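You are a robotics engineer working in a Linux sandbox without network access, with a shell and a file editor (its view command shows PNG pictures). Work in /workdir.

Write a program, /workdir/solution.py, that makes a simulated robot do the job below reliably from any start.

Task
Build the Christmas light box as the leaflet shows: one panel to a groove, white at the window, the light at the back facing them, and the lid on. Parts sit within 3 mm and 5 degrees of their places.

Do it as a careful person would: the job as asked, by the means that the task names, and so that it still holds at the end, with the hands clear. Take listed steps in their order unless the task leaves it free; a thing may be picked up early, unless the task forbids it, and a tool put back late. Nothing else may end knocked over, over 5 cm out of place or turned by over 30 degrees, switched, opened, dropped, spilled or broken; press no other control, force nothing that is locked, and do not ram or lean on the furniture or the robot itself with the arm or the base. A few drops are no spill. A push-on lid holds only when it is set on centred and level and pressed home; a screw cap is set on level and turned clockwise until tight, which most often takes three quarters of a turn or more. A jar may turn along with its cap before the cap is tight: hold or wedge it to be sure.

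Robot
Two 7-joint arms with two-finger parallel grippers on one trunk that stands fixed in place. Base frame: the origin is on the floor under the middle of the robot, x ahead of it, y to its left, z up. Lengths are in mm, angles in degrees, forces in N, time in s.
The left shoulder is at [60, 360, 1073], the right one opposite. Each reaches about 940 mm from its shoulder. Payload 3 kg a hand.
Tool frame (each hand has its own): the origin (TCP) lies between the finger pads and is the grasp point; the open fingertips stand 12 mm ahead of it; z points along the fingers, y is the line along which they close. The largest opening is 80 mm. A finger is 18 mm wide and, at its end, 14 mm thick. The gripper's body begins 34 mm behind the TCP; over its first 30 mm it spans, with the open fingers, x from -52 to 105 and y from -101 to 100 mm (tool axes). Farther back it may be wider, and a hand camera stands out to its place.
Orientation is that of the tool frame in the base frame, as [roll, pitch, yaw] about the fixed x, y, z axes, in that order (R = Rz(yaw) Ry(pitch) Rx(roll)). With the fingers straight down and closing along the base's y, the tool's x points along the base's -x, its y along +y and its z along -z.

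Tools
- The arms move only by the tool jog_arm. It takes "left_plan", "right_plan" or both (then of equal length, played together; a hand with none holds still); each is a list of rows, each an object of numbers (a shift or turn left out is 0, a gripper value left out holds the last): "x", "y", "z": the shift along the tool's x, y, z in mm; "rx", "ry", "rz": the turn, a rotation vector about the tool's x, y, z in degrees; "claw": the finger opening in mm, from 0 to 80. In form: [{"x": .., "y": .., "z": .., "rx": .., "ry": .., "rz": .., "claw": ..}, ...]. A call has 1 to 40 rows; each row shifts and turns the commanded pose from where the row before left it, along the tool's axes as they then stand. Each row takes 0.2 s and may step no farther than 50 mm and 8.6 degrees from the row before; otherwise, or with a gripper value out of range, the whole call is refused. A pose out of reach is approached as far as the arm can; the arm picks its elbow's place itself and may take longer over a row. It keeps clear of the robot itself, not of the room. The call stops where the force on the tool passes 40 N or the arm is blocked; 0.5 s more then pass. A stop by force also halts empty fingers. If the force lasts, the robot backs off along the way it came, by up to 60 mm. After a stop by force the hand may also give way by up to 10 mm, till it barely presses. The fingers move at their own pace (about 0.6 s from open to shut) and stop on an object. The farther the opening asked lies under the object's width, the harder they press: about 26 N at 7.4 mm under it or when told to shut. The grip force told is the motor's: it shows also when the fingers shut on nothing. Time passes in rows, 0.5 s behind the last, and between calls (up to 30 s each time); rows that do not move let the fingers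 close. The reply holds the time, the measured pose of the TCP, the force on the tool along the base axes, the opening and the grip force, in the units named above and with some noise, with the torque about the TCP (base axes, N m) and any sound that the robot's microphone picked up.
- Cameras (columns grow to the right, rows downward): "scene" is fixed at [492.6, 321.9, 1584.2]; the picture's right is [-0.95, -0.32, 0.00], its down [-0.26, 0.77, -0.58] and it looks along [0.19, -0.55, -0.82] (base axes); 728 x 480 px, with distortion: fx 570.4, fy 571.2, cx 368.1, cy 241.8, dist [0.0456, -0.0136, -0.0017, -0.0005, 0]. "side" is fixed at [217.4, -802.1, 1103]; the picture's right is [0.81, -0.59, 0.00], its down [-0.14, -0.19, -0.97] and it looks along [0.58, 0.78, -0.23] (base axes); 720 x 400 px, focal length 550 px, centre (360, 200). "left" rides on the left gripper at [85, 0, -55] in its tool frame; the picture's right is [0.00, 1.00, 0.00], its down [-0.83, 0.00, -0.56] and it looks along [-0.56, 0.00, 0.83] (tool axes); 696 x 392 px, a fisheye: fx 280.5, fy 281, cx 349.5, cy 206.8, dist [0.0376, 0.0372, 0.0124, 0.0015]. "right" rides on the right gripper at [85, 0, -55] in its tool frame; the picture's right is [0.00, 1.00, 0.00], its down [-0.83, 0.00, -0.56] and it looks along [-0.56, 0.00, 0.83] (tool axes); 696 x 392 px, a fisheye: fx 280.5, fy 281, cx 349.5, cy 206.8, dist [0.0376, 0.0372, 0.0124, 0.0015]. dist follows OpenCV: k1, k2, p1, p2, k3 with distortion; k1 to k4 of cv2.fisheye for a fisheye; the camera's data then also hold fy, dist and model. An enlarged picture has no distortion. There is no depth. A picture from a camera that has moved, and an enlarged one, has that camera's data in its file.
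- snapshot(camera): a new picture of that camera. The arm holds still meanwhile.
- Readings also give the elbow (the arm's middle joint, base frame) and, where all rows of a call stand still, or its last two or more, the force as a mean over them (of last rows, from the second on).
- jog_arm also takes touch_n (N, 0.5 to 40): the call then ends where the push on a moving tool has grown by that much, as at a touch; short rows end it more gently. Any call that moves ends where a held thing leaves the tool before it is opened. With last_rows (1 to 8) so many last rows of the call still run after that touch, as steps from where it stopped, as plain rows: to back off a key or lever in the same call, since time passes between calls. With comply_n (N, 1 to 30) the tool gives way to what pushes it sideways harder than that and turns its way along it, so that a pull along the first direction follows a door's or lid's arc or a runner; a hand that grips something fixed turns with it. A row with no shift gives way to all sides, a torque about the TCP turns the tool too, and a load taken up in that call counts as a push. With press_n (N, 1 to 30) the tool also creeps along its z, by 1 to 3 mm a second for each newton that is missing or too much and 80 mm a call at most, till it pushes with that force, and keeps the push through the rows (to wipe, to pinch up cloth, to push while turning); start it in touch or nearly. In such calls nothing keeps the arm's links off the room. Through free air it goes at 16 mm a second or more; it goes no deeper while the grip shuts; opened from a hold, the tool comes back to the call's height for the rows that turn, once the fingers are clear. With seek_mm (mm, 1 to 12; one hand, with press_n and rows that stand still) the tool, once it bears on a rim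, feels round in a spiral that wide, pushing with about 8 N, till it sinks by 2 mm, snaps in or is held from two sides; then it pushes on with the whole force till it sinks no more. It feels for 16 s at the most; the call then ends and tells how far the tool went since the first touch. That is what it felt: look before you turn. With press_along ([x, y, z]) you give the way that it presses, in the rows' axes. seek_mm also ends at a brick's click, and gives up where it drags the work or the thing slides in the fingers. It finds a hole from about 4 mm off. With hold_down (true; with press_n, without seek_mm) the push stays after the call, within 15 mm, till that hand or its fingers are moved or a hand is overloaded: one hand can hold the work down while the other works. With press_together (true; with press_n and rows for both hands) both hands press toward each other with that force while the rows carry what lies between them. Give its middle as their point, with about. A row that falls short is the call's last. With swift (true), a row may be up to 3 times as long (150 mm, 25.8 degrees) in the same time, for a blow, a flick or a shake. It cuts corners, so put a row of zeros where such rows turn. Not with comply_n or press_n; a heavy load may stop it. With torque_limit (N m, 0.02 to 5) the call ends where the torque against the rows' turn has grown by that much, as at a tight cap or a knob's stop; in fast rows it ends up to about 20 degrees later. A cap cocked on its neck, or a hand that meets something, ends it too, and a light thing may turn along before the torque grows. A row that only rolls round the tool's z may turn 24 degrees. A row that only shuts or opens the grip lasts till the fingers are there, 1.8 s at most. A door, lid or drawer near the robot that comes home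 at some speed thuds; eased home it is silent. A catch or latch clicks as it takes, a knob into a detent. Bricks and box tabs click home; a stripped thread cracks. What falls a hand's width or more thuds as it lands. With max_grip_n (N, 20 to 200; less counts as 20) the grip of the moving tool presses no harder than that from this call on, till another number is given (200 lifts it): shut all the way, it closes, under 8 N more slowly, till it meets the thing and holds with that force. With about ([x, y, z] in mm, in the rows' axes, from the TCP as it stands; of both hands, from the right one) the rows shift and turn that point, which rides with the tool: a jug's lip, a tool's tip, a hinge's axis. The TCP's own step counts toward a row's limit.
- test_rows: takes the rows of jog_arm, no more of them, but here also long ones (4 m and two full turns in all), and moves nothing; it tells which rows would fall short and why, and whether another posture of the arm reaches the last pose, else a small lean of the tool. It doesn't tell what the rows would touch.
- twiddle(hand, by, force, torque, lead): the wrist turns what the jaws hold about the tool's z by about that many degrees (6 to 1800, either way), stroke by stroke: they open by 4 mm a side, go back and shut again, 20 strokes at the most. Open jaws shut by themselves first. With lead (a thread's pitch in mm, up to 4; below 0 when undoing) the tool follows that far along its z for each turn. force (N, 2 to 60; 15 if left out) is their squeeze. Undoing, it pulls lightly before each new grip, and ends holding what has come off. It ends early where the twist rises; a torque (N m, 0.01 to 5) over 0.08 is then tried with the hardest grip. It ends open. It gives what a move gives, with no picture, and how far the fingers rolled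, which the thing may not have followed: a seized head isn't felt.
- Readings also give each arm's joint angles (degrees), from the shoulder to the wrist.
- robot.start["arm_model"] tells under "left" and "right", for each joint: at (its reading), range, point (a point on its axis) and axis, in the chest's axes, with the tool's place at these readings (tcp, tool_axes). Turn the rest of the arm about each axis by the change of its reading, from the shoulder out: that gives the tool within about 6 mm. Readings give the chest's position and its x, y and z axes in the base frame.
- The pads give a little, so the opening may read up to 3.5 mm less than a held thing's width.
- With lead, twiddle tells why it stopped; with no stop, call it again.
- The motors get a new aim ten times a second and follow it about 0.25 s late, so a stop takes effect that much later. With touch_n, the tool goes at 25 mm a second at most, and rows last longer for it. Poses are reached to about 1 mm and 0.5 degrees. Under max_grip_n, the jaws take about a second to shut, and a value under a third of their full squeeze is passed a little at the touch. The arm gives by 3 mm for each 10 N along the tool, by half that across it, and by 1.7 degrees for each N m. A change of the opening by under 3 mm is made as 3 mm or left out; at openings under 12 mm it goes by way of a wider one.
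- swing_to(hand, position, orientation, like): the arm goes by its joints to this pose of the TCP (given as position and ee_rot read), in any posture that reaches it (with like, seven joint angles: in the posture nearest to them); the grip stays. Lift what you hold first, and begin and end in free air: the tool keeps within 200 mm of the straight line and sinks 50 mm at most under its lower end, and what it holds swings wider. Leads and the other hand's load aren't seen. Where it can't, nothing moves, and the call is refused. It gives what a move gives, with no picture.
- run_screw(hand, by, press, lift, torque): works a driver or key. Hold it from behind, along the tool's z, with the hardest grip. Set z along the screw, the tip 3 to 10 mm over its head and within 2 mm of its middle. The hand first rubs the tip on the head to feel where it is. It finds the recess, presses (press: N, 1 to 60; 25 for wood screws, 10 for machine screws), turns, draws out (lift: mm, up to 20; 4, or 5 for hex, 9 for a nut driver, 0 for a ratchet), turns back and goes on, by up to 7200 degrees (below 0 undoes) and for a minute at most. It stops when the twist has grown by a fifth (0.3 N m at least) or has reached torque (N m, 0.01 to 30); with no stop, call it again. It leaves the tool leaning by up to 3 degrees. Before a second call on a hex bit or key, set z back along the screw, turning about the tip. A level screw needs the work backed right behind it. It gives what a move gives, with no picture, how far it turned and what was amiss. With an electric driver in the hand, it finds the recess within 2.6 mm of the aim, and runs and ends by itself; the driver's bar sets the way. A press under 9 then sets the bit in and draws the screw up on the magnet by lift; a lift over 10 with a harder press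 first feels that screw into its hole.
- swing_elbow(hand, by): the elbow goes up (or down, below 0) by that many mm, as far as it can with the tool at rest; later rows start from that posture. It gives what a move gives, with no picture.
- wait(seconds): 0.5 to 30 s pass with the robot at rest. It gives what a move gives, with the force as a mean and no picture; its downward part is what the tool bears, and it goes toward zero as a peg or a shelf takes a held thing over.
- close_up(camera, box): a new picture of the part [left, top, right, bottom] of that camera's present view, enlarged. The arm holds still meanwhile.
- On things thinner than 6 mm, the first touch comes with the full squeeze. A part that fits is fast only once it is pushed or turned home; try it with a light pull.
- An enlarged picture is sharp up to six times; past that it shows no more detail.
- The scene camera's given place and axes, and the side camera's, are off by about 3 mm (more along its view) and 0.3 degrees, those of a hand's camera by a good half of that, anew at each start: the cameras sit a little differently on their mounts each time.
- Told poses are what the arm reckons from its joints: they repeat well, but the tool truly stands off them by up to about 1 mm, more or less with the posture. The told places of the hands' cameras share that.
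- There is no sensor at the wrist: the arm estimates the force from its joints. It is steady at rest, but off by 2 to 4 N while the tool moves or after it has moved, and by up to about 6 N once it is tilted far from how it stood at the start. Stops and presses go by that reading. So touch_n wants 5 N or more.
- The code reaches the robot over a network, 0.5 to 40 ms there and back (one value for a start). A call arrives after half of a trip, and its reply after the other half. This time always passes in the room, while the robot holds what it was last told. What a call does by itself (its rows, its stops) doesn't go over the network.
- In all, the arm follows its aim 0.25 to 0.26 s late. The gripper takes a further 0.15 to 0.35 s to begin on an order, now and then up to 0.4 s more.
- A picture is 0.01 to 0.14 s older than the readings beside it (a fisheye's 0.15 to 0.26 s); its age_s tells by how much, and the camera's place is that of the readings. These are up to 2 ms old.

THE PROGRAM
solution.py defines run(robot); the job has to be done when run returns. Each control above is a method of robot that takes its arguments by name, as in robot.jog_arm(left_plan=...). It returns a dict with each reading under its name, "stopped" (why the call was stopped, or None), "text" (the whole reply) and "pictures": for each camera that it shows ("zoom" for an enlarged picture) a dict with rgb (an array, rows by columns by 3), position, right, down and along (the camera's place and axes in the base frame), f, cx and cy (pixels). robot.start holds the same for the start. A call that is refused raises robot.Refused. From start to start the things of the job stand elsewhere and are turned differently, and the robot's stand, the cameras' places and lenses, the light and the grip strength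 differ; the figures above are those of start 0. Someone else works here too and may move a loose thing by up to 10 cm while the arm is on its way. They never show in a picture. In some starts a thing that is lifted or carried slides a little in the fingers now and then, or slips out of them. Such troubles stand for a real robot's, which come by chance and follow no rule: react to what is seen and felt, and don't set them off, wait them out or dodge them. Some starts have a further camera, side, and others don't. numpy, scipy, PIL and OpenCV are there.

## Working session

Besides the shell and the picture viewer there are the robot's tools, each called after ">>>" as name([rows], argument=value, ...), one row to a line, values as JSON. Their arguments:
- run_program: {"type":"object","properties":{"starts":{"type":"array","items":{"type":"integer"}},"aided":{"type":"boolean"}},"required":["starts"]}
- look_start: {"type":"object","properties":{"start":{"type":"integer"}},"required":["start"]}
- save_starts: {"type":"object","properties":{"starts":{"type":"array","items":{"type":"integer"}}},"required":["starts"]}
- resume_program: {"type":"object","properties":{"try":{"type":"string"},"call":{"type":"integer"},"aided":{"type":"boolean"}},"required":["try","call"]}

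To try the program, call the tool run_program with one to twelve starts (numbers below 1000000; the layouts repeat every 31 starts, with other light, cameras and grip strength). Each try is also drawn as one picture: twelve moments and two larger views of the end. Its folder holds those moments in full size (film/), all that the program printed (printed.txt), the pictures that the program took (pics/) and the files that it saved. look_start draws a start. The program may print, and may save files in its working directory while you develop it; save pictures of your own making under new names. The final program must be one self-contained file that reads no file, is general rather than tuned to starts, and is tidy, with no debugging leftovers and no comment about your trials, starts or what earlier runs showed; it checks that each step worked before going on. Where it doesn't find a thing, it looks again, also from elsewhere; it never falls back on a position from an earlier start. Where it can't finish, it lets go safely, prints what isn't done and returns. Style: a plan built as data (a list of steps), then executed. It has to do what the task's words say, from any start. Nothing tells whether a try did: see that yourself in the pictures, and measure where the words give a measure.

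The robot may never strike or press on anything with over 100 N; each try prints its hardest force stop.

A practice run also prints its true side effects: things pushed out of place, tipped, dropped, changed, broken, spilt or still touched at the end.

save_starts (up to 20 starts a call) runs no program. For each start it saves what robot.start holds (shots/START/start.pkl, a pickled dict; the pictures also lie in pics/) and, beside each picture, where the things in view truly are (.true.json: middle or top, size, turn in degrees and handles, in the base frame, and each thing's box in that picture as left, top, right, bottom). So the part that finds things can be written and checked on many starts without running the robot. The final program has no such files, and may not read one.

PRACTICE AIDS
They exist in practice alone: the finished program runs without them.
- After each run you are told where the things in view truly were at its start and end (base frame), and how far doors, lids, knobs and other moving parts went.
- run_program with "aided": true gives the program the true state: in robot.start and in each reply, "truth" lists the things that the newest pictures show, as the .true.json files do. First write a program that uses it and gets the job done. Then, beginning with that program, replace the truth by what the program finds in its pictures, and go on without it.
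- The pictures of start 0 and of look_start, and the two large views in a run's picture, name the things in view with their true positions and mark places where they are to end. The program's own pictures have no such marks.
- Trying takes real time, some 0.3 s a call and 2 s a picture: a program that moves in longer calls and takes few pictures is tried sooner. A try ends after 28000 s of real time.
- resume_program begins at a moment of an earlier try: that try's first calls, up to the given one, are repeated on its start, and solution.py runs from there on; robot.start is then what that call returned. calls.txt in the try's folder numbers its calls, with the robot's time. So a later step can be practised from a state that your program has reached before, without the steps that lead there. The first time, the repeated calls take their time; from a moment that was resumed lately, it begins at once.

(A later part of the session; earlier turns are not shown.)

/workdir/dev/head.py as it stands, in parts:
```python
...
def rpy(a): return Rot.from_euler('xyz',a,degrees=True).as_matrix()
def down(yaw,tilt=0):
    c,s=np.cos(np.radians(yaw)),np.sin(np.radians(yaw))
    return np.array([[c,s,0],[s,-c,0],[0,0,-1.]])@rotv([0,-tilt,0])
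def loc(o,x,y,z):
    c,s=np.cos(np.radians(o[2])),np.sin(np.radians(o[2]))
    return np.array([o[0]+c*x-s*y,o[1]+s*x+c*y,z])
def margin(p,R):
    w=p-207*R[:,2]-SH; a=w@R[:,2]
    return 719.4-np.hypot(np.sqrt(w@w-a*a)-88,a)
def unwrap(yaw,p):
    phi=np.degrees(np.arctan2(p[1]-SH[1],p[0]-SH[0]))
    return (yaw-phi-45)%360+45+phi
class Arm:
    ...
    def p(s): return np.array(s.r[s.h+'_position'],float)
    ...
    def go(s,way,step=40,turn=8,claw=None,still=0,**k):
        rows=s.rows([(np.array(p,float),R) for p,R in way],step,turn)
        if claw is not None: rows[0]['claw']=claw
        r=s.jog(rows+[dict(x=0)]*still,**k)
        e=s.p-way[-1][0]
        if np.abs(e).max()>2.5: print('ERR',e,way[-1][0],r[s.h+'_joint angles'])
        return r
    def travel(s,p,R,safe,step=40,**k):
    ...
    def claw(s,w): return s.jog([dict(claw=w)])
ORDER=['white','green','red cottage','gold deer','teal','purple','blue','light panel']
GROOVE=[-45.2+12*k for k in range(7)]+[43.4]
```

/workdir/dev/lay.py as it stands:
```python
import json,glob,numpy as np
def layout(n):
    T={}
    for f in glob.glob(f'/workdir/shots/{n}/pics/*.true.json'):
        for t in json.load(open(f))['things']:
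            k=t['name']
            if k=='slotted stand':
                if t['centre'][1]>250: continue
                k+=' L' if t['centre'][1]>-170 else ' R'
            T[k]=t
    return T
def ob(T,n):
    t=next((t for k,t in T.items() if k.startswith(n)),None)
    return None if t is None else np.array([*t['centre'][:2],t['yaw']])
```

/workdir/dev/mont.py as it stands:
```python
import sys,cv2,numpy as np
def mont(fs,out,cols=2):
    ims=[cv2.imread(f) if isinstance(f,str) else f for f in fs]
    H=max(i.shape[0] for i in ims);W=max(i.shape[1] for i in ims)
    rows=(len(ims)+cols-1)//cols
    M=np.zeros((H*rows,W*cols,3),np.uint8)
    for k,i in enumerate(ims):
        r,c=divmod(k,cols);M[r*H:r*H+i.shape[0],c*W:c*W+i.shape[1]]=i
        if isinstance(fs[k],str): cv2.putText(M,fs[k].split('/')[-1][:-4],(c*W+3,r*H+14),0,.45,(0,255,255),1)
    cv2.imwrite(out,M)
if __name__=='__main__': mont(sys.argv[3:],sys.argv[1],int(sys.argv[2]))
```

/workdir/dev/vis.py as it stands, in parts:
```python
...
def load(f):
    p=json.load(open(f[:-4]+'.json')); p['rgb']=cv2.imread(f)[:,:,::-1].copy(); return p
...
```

View /workdir/w/a.png

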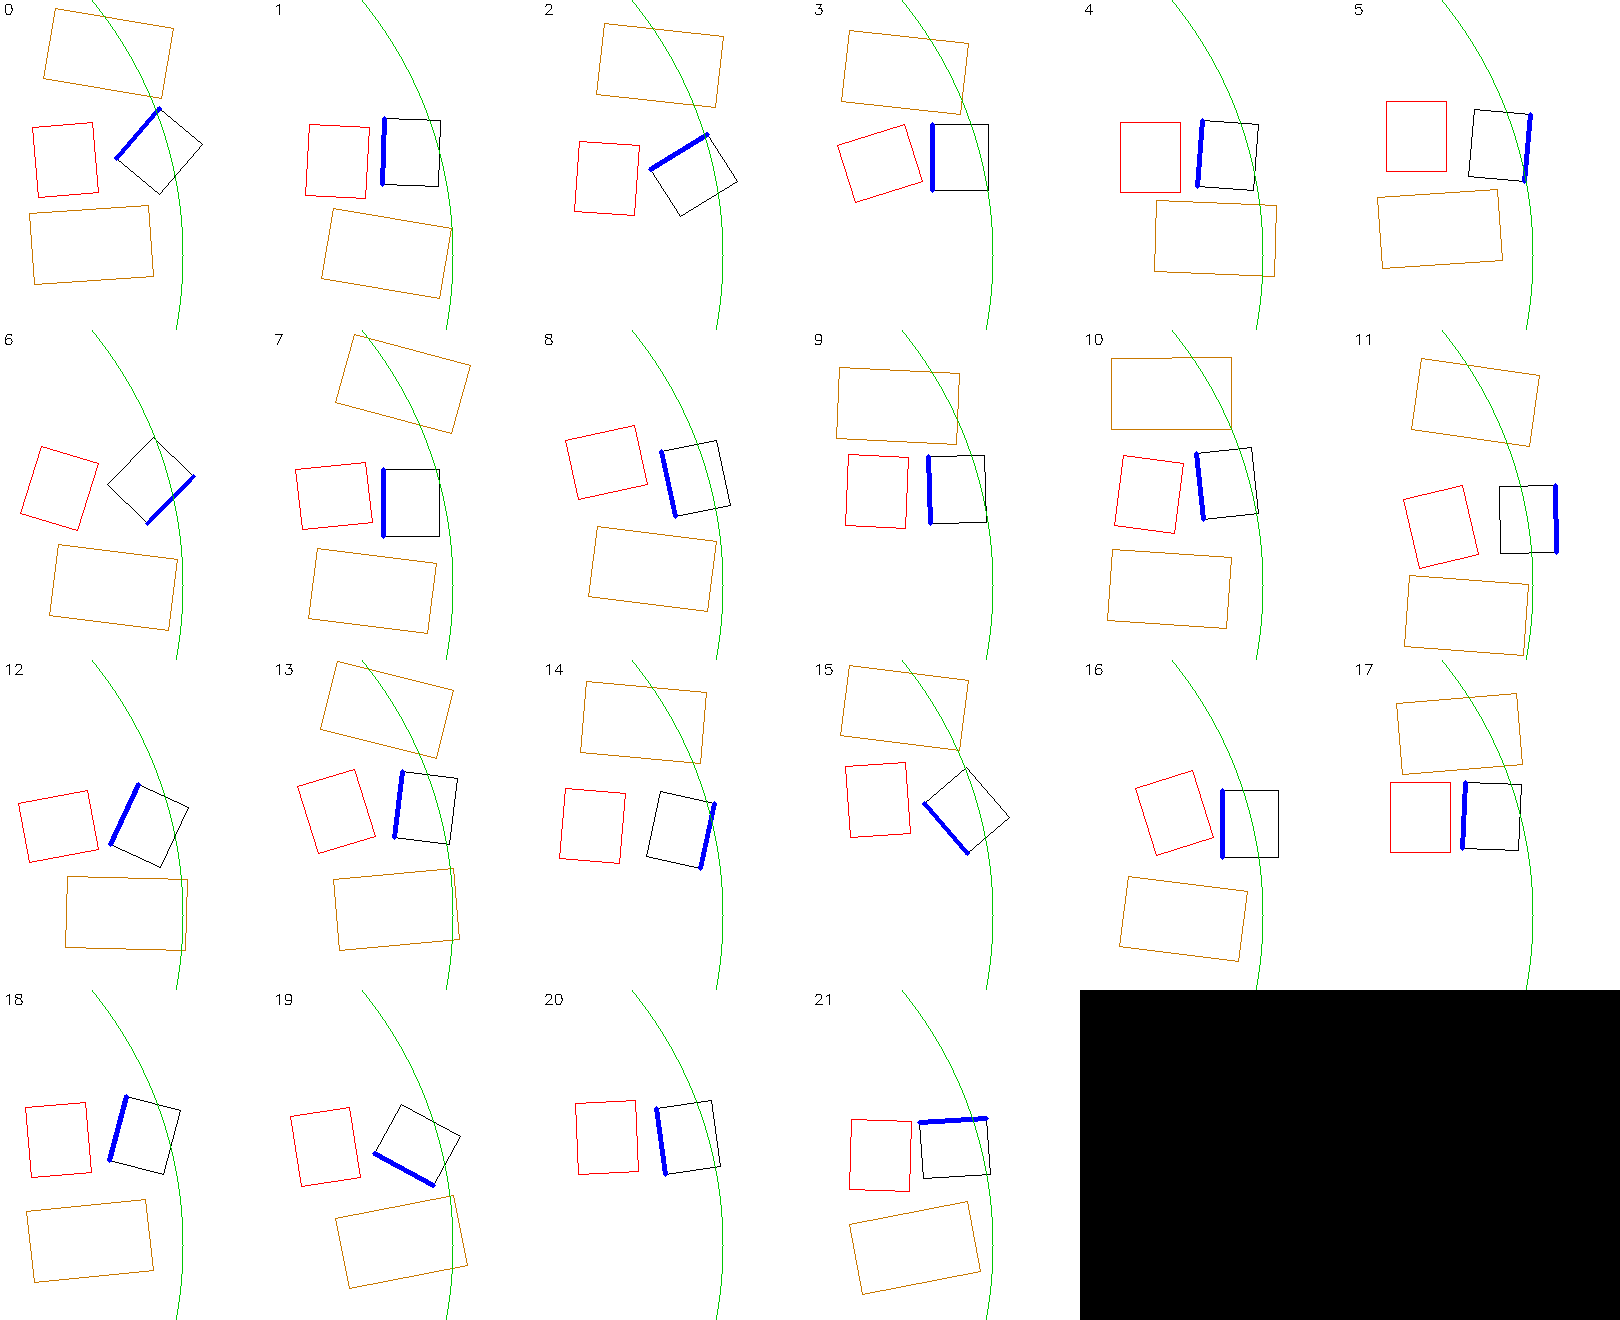

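```bash
cd /workdir; python3 - <<'E'
import sys;sys.path.insert(0,'dev')
from mont import mont
import cv2,pickle,numpy as np
from head import *
from lay import *
mont([cv2.resize(cv2.imread(f'shots/{n}/pics/000_right.png'),(464,261)) for n in range(20)],'w/a.png',4)
for n in range(0,22,3):
    d=pickle.load(open(f'shots/{n}/start.pkl','rb'));p=d['pictures']['right']
    R=rpy(d['right_ee_rot']);print(n,p['rgb'].shape,p['f'],p['fy'],p['cx'],p['cy'],p['dist'],R.T@(np.array(p['position'])-d['right_position']),R.T@p['along'])
S={}
for n in range(22):
    T=layout(n)
    for s,names in(('L',['white','teal','gold deer','blue sky']),('R',['red cott','purple','green','light panel'])):
        o=ob(T,'slotted stand '+s)
        if o is None: continue
        for k in names:
            q=ob(T,k)
            if q is None: continue
            d=q[:2]-o[:2];a=np.radians(o[2]);S.setdefault(k,[]).append([d[0]*np.cos(a)+d[1]*np.sin(a),-d[0]*np.sin(a)+d[1]*np.cos(a),q[2]-o[2]])
for k,v in S.items(): print(k,np.mean(v,0),np.std(v,0),len(v))
E
```

```text
0 (392, 696, 3) 280.5 281.0 349.5 206.8 [0.04 0.04 0.01 0.  ] [ 84.8   0.4 -55.8] [-0.56  0.    0.83]
3 (392, 696, 3) 280.5 281.0 349.5 206.8 [0.04 0.04 0.01 0.  ] [ 84.7  -0.2 -56. ] [-0.56  0.    0.83]
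6 (392, 696, 3) 280.5 281.0 349.5 206.8 [0.04 0.04 0.01 0.  ] [ 84.6    0.15 -55.65] [-0.56  0.    0.83]
9 (392, 696, 3) 280.5 281.0 349.5 206.8 [0.04 0.04 0.01 0.  ] [ 84.6   0.2 -55.8] [-0.56 -0.    0.83]
12 (392, 696, 3) 280.5 281.0 349.5 206.8 [0.04 0.04 0.01 0.  ] [ 85.   -0.7 -55.9] [-0.56 -0.    0.83]
15 (392, 696, 3) 280.5 281.0 349.5 206.8 [0.04 0.04 0.01 0.  ] [ 85.4  -0.4 -56.1] [-0.56 -0.    0.83]
18 (392, 696, 3) 280.5 281.0 349.5 206.8 [0.04 0.04 0.01 0.  ] [ 85.   -0.1 -55.6] [-0.56  0.    0.83]
21 (392, 696, 3) 280.5 281.0 349.5 206.8 [0.04 0.04 0.01 0.  ] [ 84.7   0.6 -56. ] [-0.56  0.    0.83]
white [  -0.02 -101.72    0.  ] [0.4  0.37 0.  ] 11
teal [ -0.01 -35.65   0.  ] [0.22 0.45 0.  ] 11
gold deer [-0.1 30.4  0. ] [0.3  0.46 0.  ] 11
blue sky [-0.27 96.09  0.  ] [0.59 0.37 0.  ] 11
red cott [  -0.32 -101.5     0.  ] [0.51 0.46 0.  ] 15
purple [ -0.07 -35.32   0.  ] [0.43 0.39 0.  ] 15
green [ 0.19 30.45  0.  ] [0.59 0.4  0.  ] 15
light panel [ 0.41 99.04  0.  ] [0.85 0.42 0.  ] 15
```

View /workdir/w/a.png

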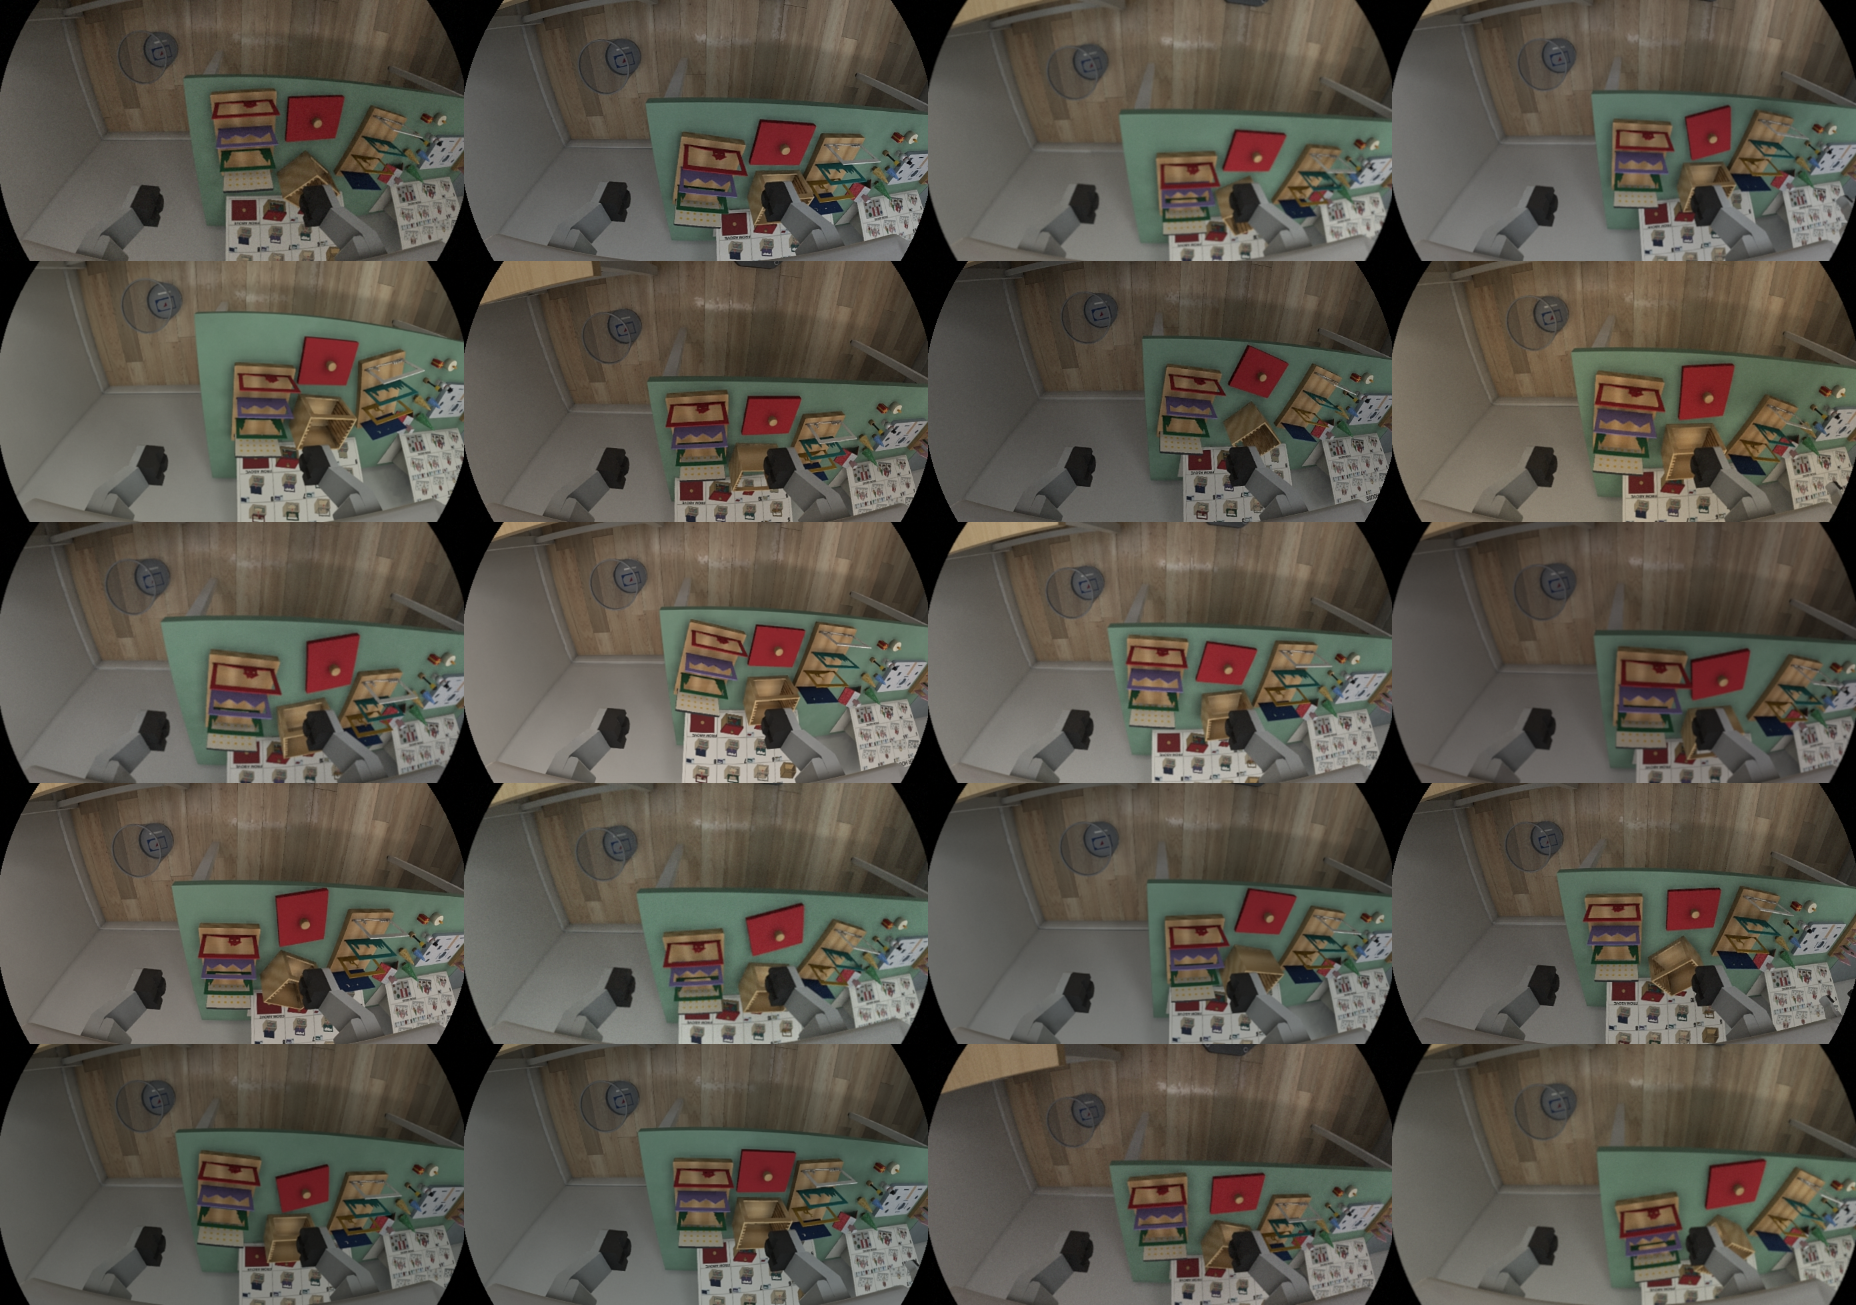

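```bash
cd /workdir; python3 - <<'E'
import sys;sys.path.insert(0,'dev')
from lay import *
print({tuple(layout(n)['light box case']['foot_top_z']) for n in range(22)},{tuple(layout(n)['light box case']['size']) for n in range(22)})
E
cat > dev/e6_body.py <<'E'
def proj(p,X):
    M=np.array([p['right'],p['down'],p['along']],float);c=(np.asarray(X,float)-p['position'])@M.T
    r=np.hypot(c[...,0],c[...,1])+1e-9; t=np.arctan2(r,c[...,2]); t2=t*t;k=p['dist']
    s=t*(1+t2*(k[0]+t2*(k[1]+t2*(k[2]+t2*k[3]))))/r
    return np.stack([p['f']*c[...,0]*s+p['cx'],p['fy']*c[...,1]*s+p['cy']],-1)
def run(robot):
    import builtins
    out=open('notes.txt','w')
    global print
    print=lambda *a:(builtins.print(*a,file=out),out.flush())
    A=Arm(robot,'right');L=Arm(robot,'left');T={};LOG=[]
    def note(r,tag):
        for t in r['truth']:
            n=t['name']
            if n=='slotted stand': n+=' L' if t['centre'][1]>-170 else ' R'
            T[n]=t
        LOG.append(dict(tag=tag,truth=list(T.values()),r={k:v for k,v in A.r.items() if k not in('pictures','truth','text','arm_model')}))
        json.dump(LOG,open('log.json','w'),default=lambda a:a.tolist());return r
    def snap(tag,cam='right'): return note(robot.snapshot(camera=cam),tag)['pictures'][cam]
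    def zoom(tag,box): note(robot.close_up(camera='right',box=box),tag)
    def th(n):
        for t in A.r.get('truth',[]):
            if t['name'].startswith(n) and A.r['time']>LOG[-1]['r']['time']: return t
        return next(t for k,t in T.items() if k.startswith(n))
    def ob(n): t=th(n);return np.array([*t['centre'][:2],t['yaw']])
    def show(n): t=th(n);print('   ',t['name'],t['centre'],t['yaw'],t['tilt'])
    note(robot.start,'start')
    if L.p[1]<450: L.go([([L.p[0],L.p[1],1100],L.R),([430,540,1100],down(180))])
    for p,t in (([640,-380,1080],-18),([640,-170,1080],-18),([620,30,1080],-18),([720,20,1060],0),([750,-170,1060],0),([750,-380,1060],0)):
        A.travel(p,down(180,t),1060,still=1);pic=snap('survey')
    c=ob('light box case');show('light box case');show('red light')
    A.travel([min(c[0]+10,815),c[1],1030],down(180),1030,still=1);pic=snap('case top')
    q=proj(pic,[loc(c,a,b,838) for a in(-80,80) for b in(-70,70)]);zoom('case zoom',[int(v) for v in(*q.min(0).clip(0),*np.minimum(q.max(0),[696,392]))])
    n=int(c[0]+c[1]+c[2]);done=0
    for k in [(n+3*i)%8 for i in range(8)]:
        name=ORDER[k];o=ob(name);c=ob('light box case')
        o[:2]=loc(o,0,2.5*(k<7),0)[:2]
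        if margin(loc(o,0,0,930),down(o[2],10))<6 or margin(loc(c,0,GROOVE[k],935),down(c[2],13))<6 or not 88<unwrap(c[2],c)<330: continue
        R=down(o[2],10);A.travel(loc(o,0,0,880),R,900,claw=36,still=1);snap('pick hover '+name)
        o2=ob(name);o2[:2]=loc(o2,0,2.5*(k<7),0)[:2]
        if np.abs(o2-o).max()>4: print('MOVED',name,o,o2);o=o2;R=down(o[2],10);A.go([(loc(o,0,0,880),R)])
        A.go([(loc(o,0,0,830),R)],step=20);A.claw(0);pg,Rg=A.p,A.R
        top=Rg.T@(loc(o,0,0,839)-pg);Rp=Rg.T@down(o[2])
        A.go([(pg+[0,0,25],Rg),(pg+[0,0,112],Rg)],step=25)
        def tool(c,x,z,roll):
            Q=down(c[2],roll);R=Q@Rp.T
            return loc(c,62+x,GROOVE[k],838+z)-Q@[62,0,92]-R@top,R
        if A.w>.6:A.travel(*tool(c,-2.5,10,4),942,step=30,still=1)
        zoom('hover '+name,[200,40,500,392]);t=th(name);print(name,'rel',A.R.T@(np.array(t['centre'])-A.p),t['tilt'],A.w)
        if A.w<.6: print('LOST');show(name);snap('lost');A.claw(36);continue
        c=ob('light box case')
        A.go([tool(c,-2.5,-3.8,4),tool(c,1,-3.8,4),tool(c,1.5,-11,4),tool(c,1.5,-13,0),tool(c,1.5,-18,0)],step=4,turn=2,touch_n=8)
        if A.r['stopped']: zoom('stuck '+name,[200,40,500,392]);return
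        p=A.p;A.go([([p[0],p[1],854],A.R)],step=15);A.claw(16);A.go([(A.p+[0,0,80],A.R)],still=1);snap('placed '+name);show(name)
        done+=1
        if done==3: break
    o=ob('red light box lid');c=ob('light box case');d=(c[2]-o[2]+90)%180-90
    if margin(loc(c,0,0,900),down(180+d))<4: print('lid far');return
    A.travel(loc(c,0,0,950),down(180+d),950,claw=50,still=1);snap('case for lid')
    R=down(180);A.travel(loc(o,0,0,900),R,900,still=1);snap('lid hover')
    o2=ob('red light box lid')
    if np.abs(o2-o).max()>3: print('LID MOVED',o,o2);o=o2;d=(c[2]-o[2]+90)%180-90
    A.go([(loc(o,0,0,860),R),(loc(o,0,0,800),R)],step=30);A.go([(loc(o,0,0,767),R)],step=20,touch_n=10);A.claw(0);pg=A.p;print('lid w',A.w,pg);show('red light')
    A.go([(pg+[0,0,115],R)],step=20);R=down(180+d)
    A.travel(loc(c,0,0,880),R,882,still=1);snap('lid over');show('red light box lid');show('light box case')
    A.go([(loc(c,0,0,845),R)],step=3,touch_n=8);print('lid z',A.p,A.r['right_contact_force']);show('red light')
    A.claw(50);A.go([(A.p+[0,0,100],R)],still=1);snap('lid on');show('red light box lid');show('light box case')
E
cat dev/head.py dev/e6_body.py > solution.py; python3 -c "import solution"
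```

```text
{(740.0, 838.0)} {(133.0, 112.0, 98.0)}
```

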